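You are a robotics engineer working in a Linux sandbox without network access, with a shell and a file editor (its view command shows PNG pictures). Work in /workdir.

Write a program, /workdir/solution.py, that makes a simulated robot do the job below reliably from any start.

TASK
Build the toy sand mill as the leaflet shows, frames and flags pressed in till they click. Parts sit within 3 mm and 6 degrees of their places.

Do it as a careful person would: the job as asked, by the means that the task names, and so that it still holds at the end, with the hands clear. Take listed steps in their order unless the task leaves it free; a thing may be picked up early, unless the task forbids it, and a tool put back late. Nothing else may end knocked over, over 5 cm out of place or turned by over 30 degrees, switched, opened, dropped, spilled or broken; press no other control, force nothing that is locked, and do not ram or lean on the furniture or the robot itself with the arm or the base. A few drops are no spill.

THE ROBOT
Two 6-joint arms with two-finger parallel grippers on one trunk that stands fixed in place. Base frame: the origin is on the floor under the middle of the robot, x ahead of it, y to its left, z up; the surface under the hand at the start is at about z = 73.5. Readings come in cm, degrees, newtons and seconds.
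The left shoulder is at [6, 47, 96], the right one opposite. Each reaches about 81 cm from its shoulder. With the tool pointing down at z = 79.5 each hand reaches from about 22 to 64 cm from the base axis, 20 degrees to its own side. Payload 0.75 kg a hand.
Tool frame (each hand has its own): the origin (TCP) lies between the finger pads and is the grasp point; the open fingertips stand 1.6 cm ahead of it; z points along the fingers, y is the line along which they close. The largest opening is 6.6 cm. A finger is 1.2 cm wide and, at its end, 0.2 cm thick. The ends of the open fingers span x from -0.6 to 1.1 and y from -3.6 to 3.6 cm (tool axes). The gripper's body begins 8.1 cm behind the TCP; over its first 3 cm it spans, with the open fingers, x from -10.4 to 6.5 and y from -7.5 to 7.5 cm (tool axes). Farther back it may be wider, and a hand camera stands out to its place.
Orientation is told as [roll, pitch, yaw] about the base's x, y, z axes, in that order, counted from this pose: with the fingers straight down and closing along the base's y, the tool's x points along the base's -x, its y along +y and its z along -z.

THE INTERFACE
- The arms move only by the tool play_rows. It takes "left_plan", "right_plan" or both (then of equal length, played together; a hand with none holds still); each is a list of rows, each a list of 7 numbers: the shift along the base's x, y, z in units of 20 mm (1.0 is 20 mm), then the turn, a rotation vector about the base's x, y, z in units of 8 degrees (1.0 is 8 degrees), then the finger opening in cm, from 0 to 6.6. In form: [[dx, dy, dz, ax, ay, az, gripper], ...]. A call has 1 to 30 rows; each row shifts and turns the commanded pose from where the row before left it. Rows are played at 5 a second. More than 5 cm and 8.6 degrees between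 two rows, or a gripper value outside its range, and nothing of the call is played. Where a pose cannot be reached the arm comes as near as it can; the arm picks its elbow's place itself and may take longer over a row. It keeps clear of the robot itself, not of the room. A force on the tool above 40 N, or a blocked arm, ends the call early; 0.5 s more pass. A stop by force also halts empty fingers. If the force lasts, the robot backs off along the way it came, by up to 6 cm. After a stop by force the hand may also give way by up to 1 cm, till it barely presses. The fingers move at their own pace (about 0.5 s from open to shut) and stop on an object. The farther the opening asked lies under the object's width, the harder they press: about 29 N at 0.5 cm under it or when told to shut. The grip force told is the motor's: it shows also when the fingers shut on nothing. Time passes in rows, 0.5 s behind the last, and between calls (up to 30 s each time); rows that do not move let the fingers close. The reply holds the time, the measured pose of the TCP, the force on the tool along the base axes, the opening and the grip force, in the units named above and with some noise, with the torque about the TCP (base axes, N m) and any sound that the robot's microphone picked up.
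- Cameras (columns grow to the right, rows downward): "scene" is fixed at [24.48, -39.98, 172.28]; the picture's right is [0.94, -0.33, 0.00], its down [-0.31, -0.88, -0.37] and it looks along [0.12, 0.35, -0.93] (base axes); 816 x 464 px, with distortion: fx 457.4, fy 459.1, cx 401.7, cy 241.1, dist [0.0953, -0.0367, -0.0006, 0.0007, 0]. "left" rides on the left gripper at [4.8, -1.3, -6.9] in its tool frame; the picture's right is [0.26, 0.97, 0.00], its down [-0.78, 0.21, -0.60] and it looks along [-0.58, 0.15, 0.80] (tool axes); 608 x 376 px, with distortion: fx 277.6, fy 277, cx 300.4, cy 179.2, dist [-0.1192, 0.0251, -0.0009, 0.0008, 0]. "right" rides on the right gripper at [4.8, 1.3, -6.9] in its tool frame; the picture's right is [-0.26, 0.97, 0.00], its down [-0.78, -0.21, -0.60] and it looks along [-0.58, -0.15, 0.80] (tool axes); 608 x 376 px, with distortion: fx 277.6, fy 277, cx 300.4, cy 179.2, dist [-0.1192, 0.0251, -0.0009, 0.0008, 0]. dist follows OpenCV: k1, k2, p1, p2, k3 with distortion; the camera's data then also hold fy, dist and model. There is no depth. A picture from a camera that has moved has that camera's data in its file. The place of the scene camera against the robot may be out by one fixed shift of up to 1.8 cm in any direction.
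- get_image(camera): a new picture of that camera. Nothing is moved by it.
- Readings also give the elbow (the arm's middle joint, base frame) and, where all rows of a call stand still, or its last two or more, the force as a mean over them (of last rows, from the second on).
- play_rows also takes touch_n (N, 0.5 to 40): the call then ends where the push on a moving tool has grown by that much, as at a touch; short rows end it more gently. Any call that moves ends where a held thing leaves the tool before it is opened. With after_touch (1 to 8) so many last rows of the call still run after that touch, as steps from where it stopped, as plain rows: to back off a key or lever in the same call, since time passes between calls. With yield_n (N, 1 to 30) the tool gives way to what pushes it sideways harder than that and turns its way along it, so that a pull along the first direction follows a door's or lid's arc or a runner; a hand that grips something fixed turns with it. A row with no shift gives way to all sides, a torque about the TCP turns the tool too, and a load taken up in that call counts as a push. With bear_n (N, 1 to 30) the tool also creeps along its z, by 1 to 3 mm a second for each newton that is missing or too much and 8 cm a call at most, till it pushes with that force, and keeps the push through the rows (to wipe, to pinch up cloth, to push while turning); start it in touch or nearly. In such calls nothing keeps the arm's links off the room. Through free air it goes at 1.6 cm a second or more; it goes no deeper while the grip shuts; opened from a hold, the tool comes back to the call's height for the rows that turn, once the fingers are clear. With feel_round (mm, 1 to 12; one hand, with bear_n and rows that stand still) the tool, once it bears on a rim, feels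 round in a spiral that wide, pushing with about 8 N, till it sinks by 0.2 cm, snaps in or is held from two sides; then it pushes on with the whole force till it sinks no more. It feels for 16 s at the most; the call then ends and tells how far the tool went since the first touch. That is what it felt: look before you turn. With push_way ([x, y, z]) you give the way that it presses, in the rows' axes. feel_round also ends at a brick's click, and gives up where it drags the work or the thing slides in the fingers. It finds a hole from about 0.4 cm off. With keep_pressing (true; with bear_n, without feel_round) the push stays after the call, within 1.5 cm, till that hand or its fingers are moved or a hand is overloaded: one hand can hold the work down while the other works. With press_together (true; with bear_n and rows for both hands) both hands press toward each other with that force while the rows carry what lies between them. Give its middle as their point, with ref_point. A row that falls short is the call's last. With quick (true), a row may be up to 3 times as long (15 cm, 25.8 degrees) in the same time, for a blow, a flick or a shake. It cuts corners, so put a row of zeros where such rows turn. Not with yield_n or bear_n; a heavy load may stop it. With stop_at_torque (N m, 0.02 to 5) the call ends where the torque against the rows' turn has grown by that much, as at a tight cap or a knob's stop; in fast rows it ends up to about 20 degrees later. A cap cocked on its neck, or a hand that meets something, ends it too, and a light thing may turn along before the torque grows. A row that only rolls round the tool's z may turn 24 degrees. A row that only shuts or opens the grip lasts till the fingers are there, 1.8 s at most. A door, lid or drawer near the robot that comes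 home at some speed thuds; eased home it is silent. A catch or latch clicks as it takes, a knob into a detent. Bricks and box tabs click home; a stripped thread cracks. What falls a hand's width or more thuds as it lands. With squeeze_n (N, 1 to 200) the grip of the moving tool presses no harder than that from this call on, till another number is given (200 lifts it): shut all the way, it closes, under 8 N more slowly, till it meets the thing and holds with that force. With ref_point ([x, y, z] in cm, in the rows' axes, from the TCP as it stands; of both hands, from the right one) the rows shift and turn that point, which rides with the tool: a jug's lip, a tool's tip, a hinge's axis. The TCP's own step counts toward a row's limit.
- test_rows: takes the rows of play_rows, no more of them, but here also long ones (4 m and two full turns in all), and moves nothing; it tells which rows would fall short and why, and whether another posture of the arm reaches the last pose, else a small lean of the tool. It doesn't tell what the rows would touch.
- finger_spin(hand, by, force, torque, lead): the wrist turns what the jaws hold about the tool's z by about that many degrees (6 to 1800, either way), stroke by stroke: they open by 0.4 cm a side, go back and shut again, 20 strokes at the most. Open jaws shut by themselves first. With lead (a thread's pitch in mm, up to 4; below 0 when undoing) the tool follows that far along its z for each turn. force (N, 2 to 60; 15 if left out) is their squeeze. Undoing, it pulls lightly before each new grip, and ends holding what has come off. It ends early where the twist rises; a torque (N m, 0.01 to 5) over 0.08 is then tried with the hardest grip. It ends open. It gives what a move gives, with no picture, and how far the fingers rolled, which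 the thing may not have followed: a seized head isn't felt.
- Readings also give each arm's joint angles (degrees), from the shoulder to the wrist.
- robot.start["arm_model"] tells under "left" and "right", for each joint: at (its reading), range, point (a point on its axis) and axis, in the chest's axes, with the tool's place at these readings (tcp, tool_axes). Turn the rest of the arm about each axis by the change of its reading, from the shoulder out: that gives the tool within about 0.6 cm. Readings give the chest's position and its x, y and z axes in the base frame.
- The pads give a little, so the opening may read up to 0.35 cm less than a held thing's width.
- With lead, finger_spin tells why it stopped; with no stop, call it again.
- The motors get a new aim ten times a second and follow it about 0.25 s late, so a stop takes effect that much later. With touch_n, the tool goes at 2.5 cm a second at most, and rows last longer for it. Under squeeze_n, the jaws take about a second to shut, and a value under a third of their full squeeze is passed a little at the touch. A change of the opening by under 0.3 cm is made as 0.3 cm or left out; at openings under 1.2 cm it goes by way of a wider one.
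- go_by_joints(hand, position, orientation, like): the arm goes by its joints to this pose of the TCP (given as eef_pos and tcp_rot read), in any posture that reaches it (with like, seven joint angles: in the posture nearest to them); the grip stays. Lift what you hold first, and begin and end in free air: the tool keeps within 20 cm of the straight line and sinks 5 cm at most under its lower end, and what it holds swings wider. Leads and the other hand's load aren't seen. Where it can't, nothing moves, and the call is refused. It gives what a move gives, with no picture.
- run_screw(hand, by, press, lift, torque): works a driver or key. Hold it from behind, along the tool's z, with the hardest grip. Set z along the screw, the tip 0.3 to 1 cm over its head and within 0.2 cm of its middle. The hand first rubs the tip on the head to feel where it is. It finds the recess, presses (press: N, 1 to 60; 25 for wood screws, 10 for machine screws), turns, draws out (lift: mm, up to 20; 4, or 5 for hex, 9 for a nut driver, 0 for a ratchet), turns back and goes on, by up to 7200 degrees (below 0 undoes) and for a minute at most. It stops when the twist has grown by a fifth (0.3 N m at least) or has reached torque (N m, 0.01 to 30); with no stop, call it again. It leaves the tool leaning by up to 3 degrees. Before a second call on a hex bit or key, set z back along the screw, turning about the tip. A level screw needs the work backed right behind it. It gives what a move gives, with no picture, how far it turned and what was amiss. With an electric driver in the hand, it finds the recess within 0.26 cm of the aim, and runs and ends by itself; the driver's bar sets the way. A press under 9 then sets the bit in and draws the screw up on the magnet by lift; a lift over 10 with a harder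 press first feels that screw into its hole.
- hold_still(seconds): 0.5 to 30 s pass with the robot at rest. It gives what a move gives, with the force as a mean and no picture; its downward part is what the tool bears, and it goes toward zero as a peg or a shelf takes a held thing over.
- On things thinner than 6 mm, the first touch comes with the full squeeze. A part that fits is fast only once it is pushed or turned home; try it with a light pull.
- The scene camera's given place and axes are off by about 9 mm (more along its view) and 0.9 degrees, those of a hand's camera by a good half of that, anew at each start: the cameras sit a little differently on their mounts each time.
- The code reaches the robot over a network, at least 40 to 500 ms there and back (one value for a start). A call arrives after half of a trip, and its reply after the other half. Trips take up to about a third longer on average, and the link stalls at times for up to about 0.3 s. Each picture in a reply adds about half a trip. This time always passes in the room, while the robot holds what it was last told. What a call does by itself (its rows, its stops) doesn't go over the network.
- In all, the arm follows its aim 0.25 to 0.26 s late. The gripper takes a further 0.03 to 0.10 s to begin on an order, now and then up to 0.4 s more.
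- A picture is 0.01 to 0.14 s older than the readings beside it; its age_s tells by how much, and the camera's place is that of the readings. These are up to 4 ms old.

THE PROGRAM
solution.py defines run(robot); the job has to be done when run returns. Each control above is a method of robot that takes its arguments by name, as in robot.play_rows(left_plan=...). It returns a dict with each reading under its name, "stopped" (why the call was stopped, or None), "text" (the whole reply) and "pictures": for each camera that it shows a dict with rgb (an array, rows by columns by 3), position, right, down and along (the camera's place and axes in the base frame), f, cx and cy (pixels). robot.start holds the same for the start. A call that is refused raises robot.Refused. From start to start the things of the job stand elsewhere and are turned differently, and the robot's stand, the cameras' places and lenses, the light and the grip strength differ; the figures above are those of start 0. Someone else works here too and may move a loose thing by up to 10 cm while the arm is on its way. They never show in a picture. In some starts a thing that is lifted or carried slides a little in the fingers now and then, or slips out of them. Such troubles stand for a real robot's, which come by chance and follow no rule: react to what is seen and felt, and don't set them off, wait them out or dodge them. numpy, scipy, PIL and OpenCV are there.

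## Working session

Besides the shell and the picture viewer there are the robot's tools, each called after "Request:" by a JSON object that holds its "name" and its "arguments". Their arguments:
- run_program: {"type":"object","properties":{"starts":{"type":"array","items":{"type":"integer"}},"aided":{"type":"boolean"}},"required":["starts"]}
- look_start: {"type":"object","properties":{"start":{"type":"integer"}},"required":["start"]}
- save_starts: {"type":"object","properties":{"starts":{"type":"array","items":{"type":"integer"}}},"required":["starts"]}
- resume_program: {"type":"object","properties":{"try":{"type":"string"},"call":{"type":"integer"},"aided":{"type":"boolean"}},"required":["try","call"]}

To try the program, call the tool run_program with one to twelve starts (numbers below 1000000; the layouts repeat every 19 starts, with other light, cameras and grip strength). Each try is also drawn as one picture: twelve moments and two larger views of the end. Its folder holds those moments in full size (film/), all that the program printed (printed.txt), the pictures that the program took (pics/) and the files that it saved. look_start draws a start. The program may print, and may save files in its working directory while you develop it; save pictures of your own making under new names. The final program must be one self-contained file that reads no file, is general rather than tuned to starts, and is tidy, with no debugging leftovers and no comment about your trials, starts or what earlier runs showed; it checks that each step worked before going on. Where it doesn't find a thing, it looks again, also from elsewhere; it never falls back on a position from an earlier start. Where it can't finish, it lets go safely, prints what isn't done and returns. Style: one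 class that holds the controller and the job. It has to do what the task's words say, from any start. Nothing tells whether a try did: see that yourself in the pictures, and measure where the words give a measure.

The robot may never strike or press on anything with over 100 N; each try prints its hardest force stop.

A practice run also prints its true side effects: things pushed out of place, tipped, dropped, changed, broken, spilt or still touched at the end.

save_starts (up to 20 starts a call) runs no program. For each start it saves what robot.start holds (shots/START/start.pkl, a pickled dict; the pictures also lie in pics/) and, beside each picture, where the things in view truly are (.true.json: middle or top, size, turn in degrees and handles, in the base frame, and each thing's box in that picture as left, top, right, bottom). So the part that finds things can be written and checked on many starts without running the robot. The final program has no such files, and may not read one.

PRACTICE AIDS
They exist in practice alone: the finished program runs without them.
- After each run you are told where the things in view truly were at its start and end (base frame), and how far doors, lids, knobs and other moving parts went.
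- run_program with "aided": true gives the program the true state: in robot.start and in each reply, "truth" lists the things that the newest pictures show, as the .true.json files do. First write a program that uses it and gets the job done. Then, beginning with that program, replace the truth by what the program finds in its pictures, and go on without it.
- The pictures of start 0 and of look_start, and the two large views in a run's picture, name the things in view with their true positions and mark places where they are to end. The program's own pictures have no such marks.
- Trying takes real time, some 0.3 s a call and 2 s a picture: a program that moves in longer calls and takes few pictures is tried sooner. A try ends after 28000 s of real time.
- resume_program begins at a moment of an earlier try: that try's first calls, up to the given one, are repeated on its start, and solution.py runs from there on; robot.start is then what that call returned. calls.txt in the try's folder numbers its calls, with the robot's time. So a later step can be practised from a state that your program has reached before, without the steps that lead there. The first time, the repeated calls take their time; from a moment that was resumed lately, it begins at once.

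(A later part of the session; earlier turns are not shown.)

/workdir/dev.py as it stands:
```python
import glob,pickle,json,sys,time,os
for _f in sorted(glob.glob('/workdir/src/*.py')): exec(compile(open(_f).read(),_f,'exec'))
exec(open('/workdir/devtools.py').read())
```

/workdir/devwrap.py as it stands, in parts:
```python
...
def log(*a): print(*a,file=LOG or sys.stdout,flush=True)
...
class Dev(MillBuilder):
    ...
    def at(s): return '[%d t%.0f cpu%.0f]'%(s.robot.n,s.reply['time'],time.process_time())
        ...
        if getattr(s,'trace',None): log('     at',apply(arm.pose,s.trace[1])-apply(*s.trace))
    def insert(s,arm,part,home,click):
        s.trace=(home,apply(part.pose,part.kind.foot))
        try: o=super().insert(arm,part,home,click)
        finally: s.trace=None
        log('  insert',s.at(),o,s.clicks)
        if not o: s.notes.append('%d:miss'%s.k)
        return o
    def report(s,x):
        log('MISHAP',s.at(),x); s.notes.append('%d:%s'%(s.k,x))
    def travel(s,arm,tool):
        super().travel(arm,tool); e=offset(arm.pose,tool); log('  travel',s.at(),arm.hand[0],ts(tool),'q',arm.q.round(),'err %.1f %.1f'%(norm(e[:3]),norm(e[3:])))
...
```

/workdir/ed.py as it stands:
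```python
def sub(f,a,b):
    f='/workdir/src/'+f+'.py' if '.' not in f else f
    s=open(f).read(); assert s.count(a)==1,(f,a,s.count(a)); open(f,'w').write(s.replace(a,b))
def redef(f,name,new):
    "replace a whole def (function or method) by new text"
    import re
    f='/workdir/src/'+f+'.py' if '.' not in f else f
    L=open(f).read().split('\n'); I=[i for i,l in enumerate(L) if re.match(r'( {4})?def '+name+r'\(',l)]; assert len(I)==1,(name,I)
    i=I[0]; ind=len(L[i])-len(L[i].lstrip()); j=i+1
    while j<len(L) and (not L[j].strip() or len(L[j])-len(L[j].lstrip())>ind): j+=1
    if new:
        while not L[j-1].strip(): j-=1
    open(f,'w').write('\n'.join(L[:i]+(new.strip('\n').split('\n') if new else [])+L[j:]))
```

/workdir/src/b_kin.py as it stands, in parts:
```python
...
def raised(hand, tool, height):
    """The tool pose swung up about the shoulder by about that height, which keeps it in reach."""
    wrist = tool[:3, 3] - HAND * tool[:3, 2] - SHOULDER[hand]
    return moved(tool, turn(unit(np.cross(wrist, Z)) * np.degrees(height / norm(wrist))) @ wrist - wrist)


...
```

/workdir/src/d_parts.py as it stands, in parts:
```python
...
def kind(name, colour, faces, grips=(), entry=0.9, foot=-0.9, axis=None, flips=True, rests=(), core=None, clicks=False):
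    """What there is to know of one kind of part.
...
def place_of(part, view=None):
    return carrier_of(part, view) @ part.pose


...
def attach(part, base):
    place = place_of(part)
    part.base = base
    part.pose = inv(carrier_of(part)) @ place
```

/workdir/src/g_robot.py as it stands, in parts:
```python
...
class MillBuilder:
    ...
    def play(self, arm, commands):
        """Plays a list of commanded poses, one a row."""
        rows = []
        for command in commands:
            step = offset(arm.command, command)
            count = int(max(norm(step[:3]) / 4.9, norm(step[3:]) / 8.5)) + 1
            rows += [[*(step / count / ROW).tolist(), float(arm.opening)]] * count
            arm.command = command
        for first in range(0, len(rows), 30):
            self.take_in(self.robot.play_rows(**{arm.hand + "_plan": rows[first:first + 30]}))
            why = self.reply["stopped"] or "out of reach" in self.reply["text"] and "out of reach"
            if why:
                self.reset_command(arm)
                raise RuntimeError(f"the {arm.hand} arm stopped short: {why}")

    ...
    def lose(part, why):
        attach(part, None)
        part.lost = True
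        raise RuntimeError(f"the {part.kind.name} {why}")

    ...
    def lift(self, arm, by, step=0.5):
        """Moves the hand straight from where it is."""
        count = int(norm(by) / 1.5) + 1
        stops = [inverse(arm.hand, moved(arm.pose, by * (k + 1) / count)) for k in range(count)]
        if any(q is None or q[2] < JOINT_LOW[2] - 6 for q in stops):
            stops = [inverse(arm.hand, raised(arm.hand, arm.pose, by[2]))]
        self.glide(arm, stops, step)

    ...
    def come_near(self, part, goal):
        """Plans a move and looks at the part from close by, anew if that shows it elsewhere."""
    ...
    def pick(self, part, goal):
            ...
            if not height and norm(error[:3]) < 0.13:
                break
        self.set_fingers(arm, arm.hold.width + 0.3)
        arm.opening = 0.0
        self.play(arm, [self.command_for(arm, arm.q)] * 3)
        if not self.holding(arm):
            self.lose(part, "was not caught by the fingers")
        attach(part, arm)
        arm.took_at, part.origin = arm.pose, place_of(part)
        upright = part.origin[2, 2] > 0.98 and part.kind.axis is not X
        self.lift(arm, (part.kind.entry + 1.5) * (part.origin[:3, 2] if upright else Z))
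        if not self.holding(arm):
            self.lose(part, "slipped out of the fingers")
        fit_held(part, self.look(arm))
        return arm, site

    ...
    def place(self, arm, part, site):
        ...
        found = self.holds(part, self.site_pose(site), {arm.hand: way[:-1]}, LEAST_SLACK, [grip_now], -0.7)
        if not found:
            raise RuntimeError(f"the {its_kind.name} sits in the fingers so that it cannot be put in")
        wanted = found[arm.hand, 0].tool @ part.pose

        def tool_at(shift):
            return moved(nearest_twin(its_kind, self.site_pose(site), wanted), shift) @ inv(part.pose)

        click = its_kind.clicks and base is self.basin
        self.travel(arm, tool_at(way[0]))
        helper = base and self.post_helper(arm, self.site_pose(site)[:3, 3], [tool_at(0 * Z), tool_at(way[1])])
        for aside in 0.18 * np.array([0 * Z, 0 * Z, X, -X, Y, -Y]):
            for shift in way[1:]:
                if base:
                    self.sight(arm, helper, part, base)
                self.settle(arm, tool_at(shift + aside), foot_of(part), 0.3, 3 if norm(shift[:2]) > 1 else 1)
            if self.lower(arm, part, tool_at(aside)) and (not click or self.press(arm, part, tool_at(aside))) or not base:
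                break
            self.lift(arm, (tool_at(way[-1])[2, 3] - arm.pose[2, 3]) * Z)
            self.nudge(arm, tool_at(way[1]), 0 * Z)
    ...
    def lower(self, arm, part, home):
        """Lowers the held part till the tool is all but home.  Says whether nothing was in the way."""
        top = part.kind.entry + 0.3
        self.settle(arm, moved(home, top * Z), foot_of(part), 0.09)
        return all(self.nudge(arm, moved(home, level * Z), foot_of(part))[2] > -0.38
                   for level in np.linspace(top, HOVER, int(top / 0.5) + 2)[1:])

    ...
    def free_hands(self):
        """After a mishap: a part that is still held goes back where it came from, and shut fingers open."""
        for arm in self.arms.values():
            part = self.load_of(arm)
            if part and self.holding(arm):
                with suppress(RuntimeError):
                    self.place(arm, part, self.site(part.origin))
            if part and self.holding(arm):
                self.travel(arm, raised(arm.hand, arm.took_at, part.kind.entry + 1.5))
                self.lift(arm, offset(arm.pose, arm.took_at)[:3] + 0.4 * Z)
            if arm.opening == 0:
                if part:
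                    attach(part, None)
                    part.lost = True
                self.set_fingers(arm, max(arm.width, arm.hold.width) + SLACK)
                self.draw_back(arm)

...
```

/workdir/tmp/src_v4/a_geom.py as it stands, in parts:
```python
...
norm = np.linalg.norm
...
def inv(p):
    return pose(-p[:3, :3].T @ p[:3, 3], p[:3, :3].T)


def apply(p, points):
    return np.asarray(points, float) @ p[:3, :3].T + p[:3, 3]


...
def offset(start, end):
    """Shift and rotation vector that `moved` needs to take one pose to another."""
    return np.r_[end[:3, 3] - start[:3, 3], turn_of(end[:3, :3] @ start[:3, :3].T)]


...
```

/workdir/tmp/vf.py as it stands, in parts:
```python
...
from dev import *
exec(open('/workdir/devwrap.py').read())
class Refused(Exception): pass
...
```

```bash
cd /workdir && cat > tmp/e4.py <<'E'
import sys; sys.path.insert(0,'/workdir')
from ed import *
G='g_robot'
sub(G,'''        attach(part, None)
        arm, tool, site, view = self.come_near(part, goal)
''','''        in_mill = part.base is self.basin
        attach(part, None)
        arm, tool, site, view = self.come_near(part, goal)
''')
sub(G,'''        arm.took_at, part.origin = arm.pose, place_of(part)
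        upright = part.origin[2, 2] > 0.98 and part.kind.axis is not X
        self.lift(arm, (part.kind.entry + 1.5) * (part.origin[:3, 2] if upright else Z))
''','''        if not in_mill:
            part.origin = place_of(part)
        axis = place_of(part)[:3, 2]
        up = axis if axis[2] > 0.98 and part.kind.axis is not X else Z
        self.lift(arm, (part.kind.entry + (0.3 if in_mill else 1.5)) * up)
''')
sub(G,'''        click = its_kind.clicks and base is self.basin
''','''        click = its_kind.clicks and base is self.basin
        if norm(offset(place_of(part), wanted)[:2]) < 1.2:
            way = way[[-1, -1]]
''')
sub(G,'''                self.travel(arm, raised(arm.hand, arm.took_at, part.kind.entry + 1.5))
                self.lift(arm, offset(arm.pose, arm.took_at)[:3] + 0.4 * Z)
''','''                tool = part.origin @ inv(part.pose)
                self.travel(arm, raised(arm.hand, tool, part.kind.entry + 1.5))
                self.lift(arm, offset(arm.pose, tool)[:3] + 0.4 * Z)
''')
sub(G,'> 0.4:\n            self.reset_command','> 0.35:\n            self.reset_command')
sub('/workdir/devwrap.py','''    def insert(s,arm,part,home,click):
        s.trace=(home,apply(part.pose,part.kind.foot))
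        try: o=super().insert(arm,part,home,click)
        finally: s.trace=None
        log('  insert',s.at(),o,s.clicks)
        if not o: s.notes.append('%d:miss'%s.k)
        return o
''','''    def lower(s,arm,part,home):
        s.trace=(home,apply(part.pose,part.kind.foot))
        try: o=super().lower(arm,part,home)
        finally: s.trace=None
        log('  lower',s.at(),o,offset(arm.pose,home)[3:])
        if not o: s.notes.append('%d:miss'%s.k)
        return o
    def press(s,*a):
        o=super().press(*a)
        if not o: s.notes.append('%d:noclick'%s.k)
        return o
    def sits(s,*a):
        o=super().sits(*a)
        if not o: s.report('redo')
        return o
''')
E
python tmp/e4.py; grep -n -E "fit#.*flag" runs/018_start13/log.txt runs/018_start14/log.txt | cut -c1-150;  grep -h -E "placed.*flag" runs/018_start1[347]/log.txt | cut -c1-200
```

```text
runs/018_start13/log.txt:383:  fit#67 flag  s0.94 n105 [ 0.07 -0.02 -0.3   3.75  0.97 -0.25] | views [0.94]
runs/018_start13/log.txt:384:  fit#68 flag  s0.87 n97 [ 0.05 -0.03 -0.27  3.59  0.82 -0.27] | views [0.87]
runs/018_start13/log.txt:386:  fit#69 flag  s0.96 n265 [-0.22 -0.06  0.12  0.87  1.52 -0.29] | views [0.94 0.97]
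runs/018_start13/log.txt:392:  fit#70 flag held s0.88 n46 [-0.09  0.15  0.05  1.33 -4.13  0.17] | views [0.88]
runs/018_start13/log.txt:396:  fit#71 flag held s0.72 n99 [ 0.    0.01 -0.05  0.11  1.05  0.95] | base s0.83 [0.38 0.37 0.   0.42 0.13 0.85] | views [
runs/018_start13/log.txt:400:  fit#72 flag held s0.79 n108 [ 0.07  0.04 -0.19 -0.06  2.47  0.58] | base s1.00 [-0.09  0.18 -0.06  0.02  0.14  0.43] | 
runs/018_start13/log.txt:409:  fit#73 flag held s0.74 n100 [ 0.01  0.01 -0.05  0.45  1.44  0.4 ] | base s0.86 [ 0.36  0.37  0.15  0.72 -0.68 -0.41] | 
runs/018_start13/log.txt:413:  fit#74 flag held s0.76 n99 [-0.02 -0.01  0.06 -1.24 -1.49 -0.91] | base s1.00 [ 0.53  0.14 -0.1  -1.08 -0.42  1.55] | v
runs/018_start13/log.txt:422:  fit#75 flag held s0.75 n97 [ 0.   -0.   -0.02  0.33  0.49  0.14] | base s1.00 [ 0.06 -0.02  0.02  0.28  0.12 -0.21] | v
runs/018_start13/log.txt:424:  fit#76 flag held s0.73 n97 [-0.    0.    0.01  0.38 -0.24  0.25] | base s1.00 [ 0.34 -0.17 -0.01 -0.11 -0.32  0.15] | v
runs/018_start13/log.txt:433:  fit#77 flag held s0.73 n95 [-0.04 -0.01  0.08  0.12 -0.87 -0.17] | base s1.00 [-0.43 -0.21 -0.13 -0.54  0.63  0.36] | v
runs/018_start13/log.txt:437:  fit#78 flag held s0.74 n95 [ 0.04  0.02 -0.12  0.6   1.99  0.73] | base s0.93 [-0.15  0.02  0.02  0.07  0.17 -0.35] | v
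runs/018_start13/log.txt:446:  fit#79 flag held s0.74 n97 [ 0.01 -0.   -0.01  0.56  0.38  0.3 ] | base s0.93 [-0.07  0.17 -0.05  0.04 -0.03  0.29] | v
runs/018_start13/log.txt:450:  fit#80 flag held s0.75 n97 [ 0.   -0.    0.01  3.2  -0.08  1.72] | base s1.00 [-0.02  0.11  0.11  0.16  0.42 -0.34] | v
runs/018_start13/log.txt:459:  fit#81 flag held s0.78 n97 [-0.01 -0.01  0.04  2.39 -0.45  1.22] | base s1.00 [ 0.22  0.38  0.11  0.69 -1.04 -0.15] | v
runs/018_start13/log.txt:463:  fit#82 flag held s0.74 n96 [-0.01  0.01  0.02 -0.85 -0.55 -0.36] | base s0.54 [ 0.23  0.39  0.08  0.35  0.14 -4.94] | v
runs/018_start13/log.txt:491:  fit#83 flag  s0.98 n113 [ 0.06 -0.13 -0.33  3.07  2.02  0.76] | views [0.98]
runs/018_start13/log.txt:492:  fit#84 flag  s0.98 n113 [ 0.06 -0.13 -0.33  3.34  2.13  0.77] | views [0.98]
runs/018_start13/log.txt:494:  fit#85 flag  s0.94 n216 [-0.23 -0.09  0.08 -0.66 -0.07 -0.14] | views [0.99 0.89]
runs/018_start13/log.txt:500:  fit#86 flag held s0.77 n93 [ 0.17 -0.04 -0.36  1.86  1.04 -1.09] | views [0.77]
runs/018_start13/log.txt:503:  fit#87 flag held s0.70 n152 [ 0.06 -0.05  0.03  2.54  0.94 -1.37] | base s0.86 [-0.45 -0.38  0.58 -0.81  0.16  3.35] | 
runs/018_start13/log.txt:507:  fit#88 flag held s0.64 n139 [-0.06  0.01  0.22 -0.05  0.31 -0.69] | base s0.89 [-0.06  0.04 -0.07  0.19  0.15  0.67] | 
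runs/018_start13/log.txt:526:  fit#89 flag  s0.97 n178 [ 0.01 -0.02  0.02  0.38 -0.1   0.46] | base s0.94 [ 0.01 -0.07  0.05  0.01  0.02 -0.3 ] | view
runs/018_start13/log.txt:531:  fit#90 flag  s0.93 n84 [ 0.27  0.22 -0.47 -2.37 -1.72  1.27] | views [0.93]
runs/018_start13/log.txt:532:  fit#91 flag  s0.96 n87 [ 0.21  0.18 -0.37 -2.82 -1.2   1.36] | views [0.96]
runs/018_start13/log.txt:534:  fit#92 flag  s0.74 n153 [ 0.02 -0.03  0.78 -1.79 -0.24  0.55] | views [0.89 0.62]
runs/018_start13/log.txt:541:  fit#93 flag held s0.49 n33 [-0.16 -0.04  0.22 -0.85 -0.78  0.3 ] | views [0.49]
runs/018_start13/log.txt:542:  fit#94 flag held s0.07 n4 [ 0.08  0.02  0.02 -0.52  3.02  0.28] | views [0.07]
runs/018_start13/log.txt:543:  fit#95 flag held s0.46 n33 [ -0.03   0.02   0.35   9.71   0.37 -13.15] | views [0.46]
runs/018_start13/log.txt:544:  fit#96 flag held s0.00 n0 [ 0.01  0.    0.01  0.05 -0.49 -0.02] | views [0.]
runs/018_start13/log.txt:545:  fit#97 flag held s0.49 n33 [ -0.16  -0.05   0.22 -12.28  -0.58  13.92] | views [0.49]
runs/018_start13/log.txt:546:  fit#98 flag held s0.02 n1 [-0.   -0.01 -0.02 -0.08  0.1  -0.46] | views [0.02]
runs/018_start13/log.txt:547:  fit#99 flag held s0.27 n19 [-0.11 -0.06  0.19 -0.68 -0.25  0.63] | views [0.27]
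runs/018_start13/log.txt:548:  fit#100 flag held s0.00 n0 [-0.01  0.   -0.    0.46  0.28  0.08] | views [0.]
runs/018_start13/log.txt:549:  fit#101 flag held s0.23 n19 [-0.15 -0.02  0.15 -2.46 -0.67  2.26] | views [0.23]
runs/018_start13/log.txt:552:  fit#102 flag held s0.63 n100 [ 0.12  0.1  -0.1  -0.73  0.88  0.1 ] | base s0.89 [-0.27 -0.1  -0.03 -0.17  0.12 -0.3 ] |
runs/018_start13/log.txt:554:  fit#103 flag held s0.60 n99 [-0.01 -0.13  0.12  0.71  0.15  0.25] | base s0.96 [-0.04 -0.06 -0.21 -0.04  0.25  0.29] | 
runs/018_start13/log.txt:571:  fit#104 flag  s0.79 n150 [ 0.04 -0.02 -0.   -0.14 -0.03 -0.33] | base s0.73 [ 0.05  0.09  0.27  0.24 -0.42  0.34] | vie
runs/018_start14/log.txt:388:  fit#67 flag  s0.73 n82 [-0.14  0.15 -0.38  1.37  3.05  1.27] | views [0.73]
runs/018_start14/log.txt:389:  fit#68 flag  s0.73 n83 [-0.16  0.2  -0.5   1.29  3.99  1.67] | views [0.73]
runs/018_start14/log.txt:391:  fit#69 flag  s0.88 n265 [ 0.31  0.09  0.39 -2.61 -2.74 -1.06] | views [0.75 0.95]
runs/018_start14/log.txt:398:  fit#70 flag held s0.88 n83 [-0.13 -0.17 -0.09  1.79  3.11  1.47] | views [0.88]
runs/018_start14/log.txt:418:  fit#71 flag  s1.00 n110 [-0.12 -0.2  -0.37  0.22  1.47 -0.83] | views [1.]
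runs/018_start14/log.txt:419:  fit#72 flag  s1.00 n109 [-0.12 -0.21 -0.37  0.16  1.48 -0.85] | views [1.]
runs/018_start14/log.txt:421:  fit#73 flag  s0.92 n275 [ 0.29  0.2   0.26 -3.36 -2.55  0.01] | views [0.99 0.88]
runs/018_start14/log.txt:428:  fit#74 flag held s0.92 n85 [-0.1  -0.15 -0.18 -3.31  0.02 -3.73] | views [0.92]
runs/018_start14/log.txt:432:  fit#75 flag held s0.93 n151 [ 0.12  0.01  0.23 -4.18 -2.99 -4.55] | base s0.94 [ 0.14  0.05 -0.16  0.1  -0.72 -0.15] | 
runs/018_start14/log.txt:435:  fit#76 flag held s0.90 n152 [ 0.01  0.01 -0.04 -4.02  0.02 -4.5 ] | base s0.96 [-0.04  0.04  0.04  0.16  0.05  0.11] | 
runs/018_start14/log.txt:454:  fit#77 flag  s0.98 n192 [-0.02  0.03 -0.    0.21  0.17 -6.19] | base s0.94 [ 0.01  0.01  0.04  0.11 -0.08 -0.02] | view
runs/018_start14/log.txt:459:  fit#78 flag  s0.95 n97 [ 0.13  0.27 -0.52  0.24 -1.15 -0.47] | views [0.95]
runs/018_start14/log.txt:460:  fit#79 flag  s0.96 n99 [ 0.13  0.26 -0.49  0.27 -0.91 -0.34] | views [0.96]
runs/018_start14/log.txt:462:  fit#80 flag  s0.98 n251 [ 0.08 -0.18  0.16 -2.11 -0.37  0.36] | views [0.97 0.99]
runs/018_start14/log.txt:468:  fit#81 flag held s0.94 n91 [ 0.2  -0.02 -0.3  -6.17 -2.37 -3.83] | views [0.94]
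runs/018_start14/log.txt:487:  fit#82 flag  s0.94 n84 [ 0.02 -0.04  0.13 -3.99  2.07 -0.  ] | views [0.94]
runs/018_start14/log.txt:488:  fit#83 flag  s0.94 n84 [ 0.02 -0.04  0.13 -3.95  1.97  0.  ] | views [0.94]
runs/018_start14/log.txt:493:  fit#84 flag  s0.96 n218 [ 0.06 -0.28 -0.03 -1.61  1.43 -0.36] | views [0.95 0.96]
runs/018_start14/log.txt:502:  fit#85 flag held s0.70 n51 [ 0.06 -0.04 -0.02 -0.31  0.08  0.58] | views [0.7]
runs/018_start14/log.txt:506:  fit#86 flag held s0.99 n121 [-0.01 -0.   -0.02  0.72  0.36 -0.69] | base s0.84 [-0.24 -0.14 -0.06 -0.12  0.34  0.46] | 
runs/018_start14/log.txt:509:  fit#87 flag held s0.93 n138 [ 0.12 -0.01 -0.16 -0.18  0.91 -0.1 ] | base s0.93 [-0.25 -0.01  0.13 -0.43  0.69 -0.12] | 
runs/018_start14/log.txt:526:  fit#88 flag  s0.95 n148 [0.03 0.02 0.02 0.04 0.4  0.59] | base s0.97 [ 0.13  0.12  0.04 -0.02 -0.68 -0.83] | views [0.9
 placed [484 t814 cpu98] flag [2.29 1.5 ] [1.71 0.03 2.03] [ 95.3 -86.9 -54.6] TRUE [27.63  5.43  1.  ] y160 t76 [ 6.39 -1.16 22.1 ] y-5 t2 basin [35.6, 1.7, 74.3] -46.0
 placed [497 t840 cpu98] flag [0.22 0.51] [ 39.79 -29.6   75.24] [-87.8  35.8 -27.6] TRUE [27.63  5.43  1.  ] y160 t76 [ 6.39 -1.16 22.1 ] y-5 t2 basin [35.6, 1.7, 74.3] -46.0
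 placed [536 t909 cpu102] flag [0.03 0.61] [ 4.21 -0.02 17.82] [ 0.4 -0.1  0.5] TRUE [27.7  5.5  1. ] y161 t76 [ 5.23 -0.05 21.2 ] y-1 t0 basin [35.6, 1.7, 74.3] -46.0
 placed [572 t976 cpu107] flag [0.07 0.36] [-4.16 -0.02 17.8 ] [-0.1 -0.  -0.3] TRUE [-3.18 -0.13 21.2 ] y-2 t0 [ 5.23 -0.05 21.2 ] y0 t0 basin [35.6, 1.7, 74.3] -46.0
 placed [402 t568 cpu82] flag [ 39.12 147.65] [1.79 0.   2.81] [ -90.5 -104.4   41.1] TRUE [-33.65  -7.19   0.4 ] y136 t93 [-24.66  17.33   3.6 ] y137 t92 basin [35.5, -3.8, 74.3] 136.0
 placed [415 t585 cpu83] flag [0.15 0.26] [ 44.77 -31.86  75.11] [ 77.5 -65.7 -68.9] TRUE [-33.65  -7.19   0.4 ] y136 t93 [-24.66  17.33   3.6 ] y137 t92 basin [35.5, -3.8, 74.3] 136.0
 placed [456 t652 cpu87] flag [0.14 6.41] [ 4.18  0.03 17.8 ] [ 0.2  0.2 -6.2] TRUE [-33.65  -7.19   0.4 ] y136 t93 [ 5.16 -0.02 21.2 ] y-5 t0 basin [35.5, -3.8, 74.3] 136.0
 placed [484 t723 cpu111] flag [0.13 0.58] [ 28.82 -18.05  74.16] [-86.5 -36.5  34.8] TRUE [-33.72  -7.12   3.  ] y136 t93 [ 5.16 -0.02 21.2 ] y-5 t0 basin [35.5, -3.8, 74.3] 136.0
 placed [524 t781 cpu116] flag [0.02 0.72] [-4.17  0.02 17.82] [0.  0.4 0.6] TRUE [-3.18 -0.02 21.2 ] y0 t0 [ 5.23 -0.09 21.2 ] y-5 t0 basin [35.5, -3.8, 74.3] 136.0
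 placed [407 t641 cpu99] flag [0.2 3.5] [10.1   4.18  2.15] [-3.5 -0.1 -0.6] TRUE [-35.17  -1.44   0.4 ] y79 t93 [-27.37   0.12   5.4 ] y-127 t0 basin [35.5, 1.0, 74.3] 136.0
 placed [457 t711 cpu104] flag [0.03 1.18] [ 4.23 -0.01 17.83] [-0.4 -0.   1.2] TRUE [ 5.16 -0.02 21.2 ] y2 t0 basin [35.5, 1.0, 74.3] 136.0
 placed [491 t810 cpu146] flag [0.06 1.43] [ 45.92 -43.72  74.19] [-87.7  36.7 -33.8] TRUE [-35.68  -1.92   2.7 ] y121 t93 [ 5.16 -0.02 21.2 ] y2 t0 basin [35.5, 1.0, 74.3] 136.0
 placed [505 t842 cpu161] flag [ 17.55 122.53] [ 3.1  -0.02  3.33] [ 94.2 -93.4 -50. ] TRUE [-39.22  21.9    3.  ] y179 t93 [ 5.16 -0.02 21.2 ] y2 t0 basin [35.5, 1.0, 74.3] 136.0
 placed [518 t861 cpu161] flag [0.36 0.65] [ 45.55 -43.6   74.23] [-85.1  40.6 -31.3] TRUE [-39.22  21.9    3.  ] y179 t93 [ 5.16 -0.02 21.2 ] y2 t0 basin [35.5, 1.0, 74.3] 136.0
 placed [532 t896 cpu175] flag [ 25.03 117.97] [-1.95 -0.04  3.72] [110.1  96.5  44.7] TRUE [-38.87  21.97   3.  ] y176 t92 [ 5.16 -0.02 21.2 ] y2 t0 basin [35.5, 1.0, 74.3] 136.0
 placed [548 t918 cpu175] flag [0.21 0.71] [ 45.38 -43.29  74.25] [-82.7  42.9 -32.8] TRUE [-38.87  21.97   3.  ] y176 t92 [ 5.16 -0.02 21.2 ] y2 t0 basin [35.5, 1.0, 74.3] 136.0
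 placed [611 t1076 cpu241] flag [0.09 6.84] [10.06  4.23  2.14] [-2.3  0.1 -6.5] TRUE [-27.51   0.27   5.4 ] y-136 t0 [ 5.16 -0.02 21.2 ] y2 t0 basin [35.5, 1.0, 74.3] 136.0
 placed [644 t1128 cpu247] flag [0.15 4.21] [-4.17  0.02 17.77] [-0.8 -0.2  4.1] TRUE [-3.25  0.06 21.2 ] y5 t0 [ 5.23  0.05 21.2 ] y2 t0 basin [35.5, 1.0, 74.3] 136.0
```

```bash
cd /workdir && S=380 C=5 PAD=25 python tmp/vf.py 018_start14 74 75 76 018_start13 93 102 103
```

```text
74 flag 0.92 [ 44.24 -30.99  77.25] [ 82.2 -51.1 -40.4]
75 flag 0.92 [30.46 -1.48 93.86] [ -1.3  -2.8 133.8]
76 flag 0.90 [30.93 -1.2  92.87] [  0.1  -0.4 133.7]
93 flag 0.48 [ 62.2 -13.8  76.4] [-72.  -61.6 112.1]
102 flag 0.64 [33.1   3.22 94.85] [  1.5  -1.1 -46. ]
103 flag 0.63 [32.68  3.87 93.42] [  0.7   0.3 -46.1]
```

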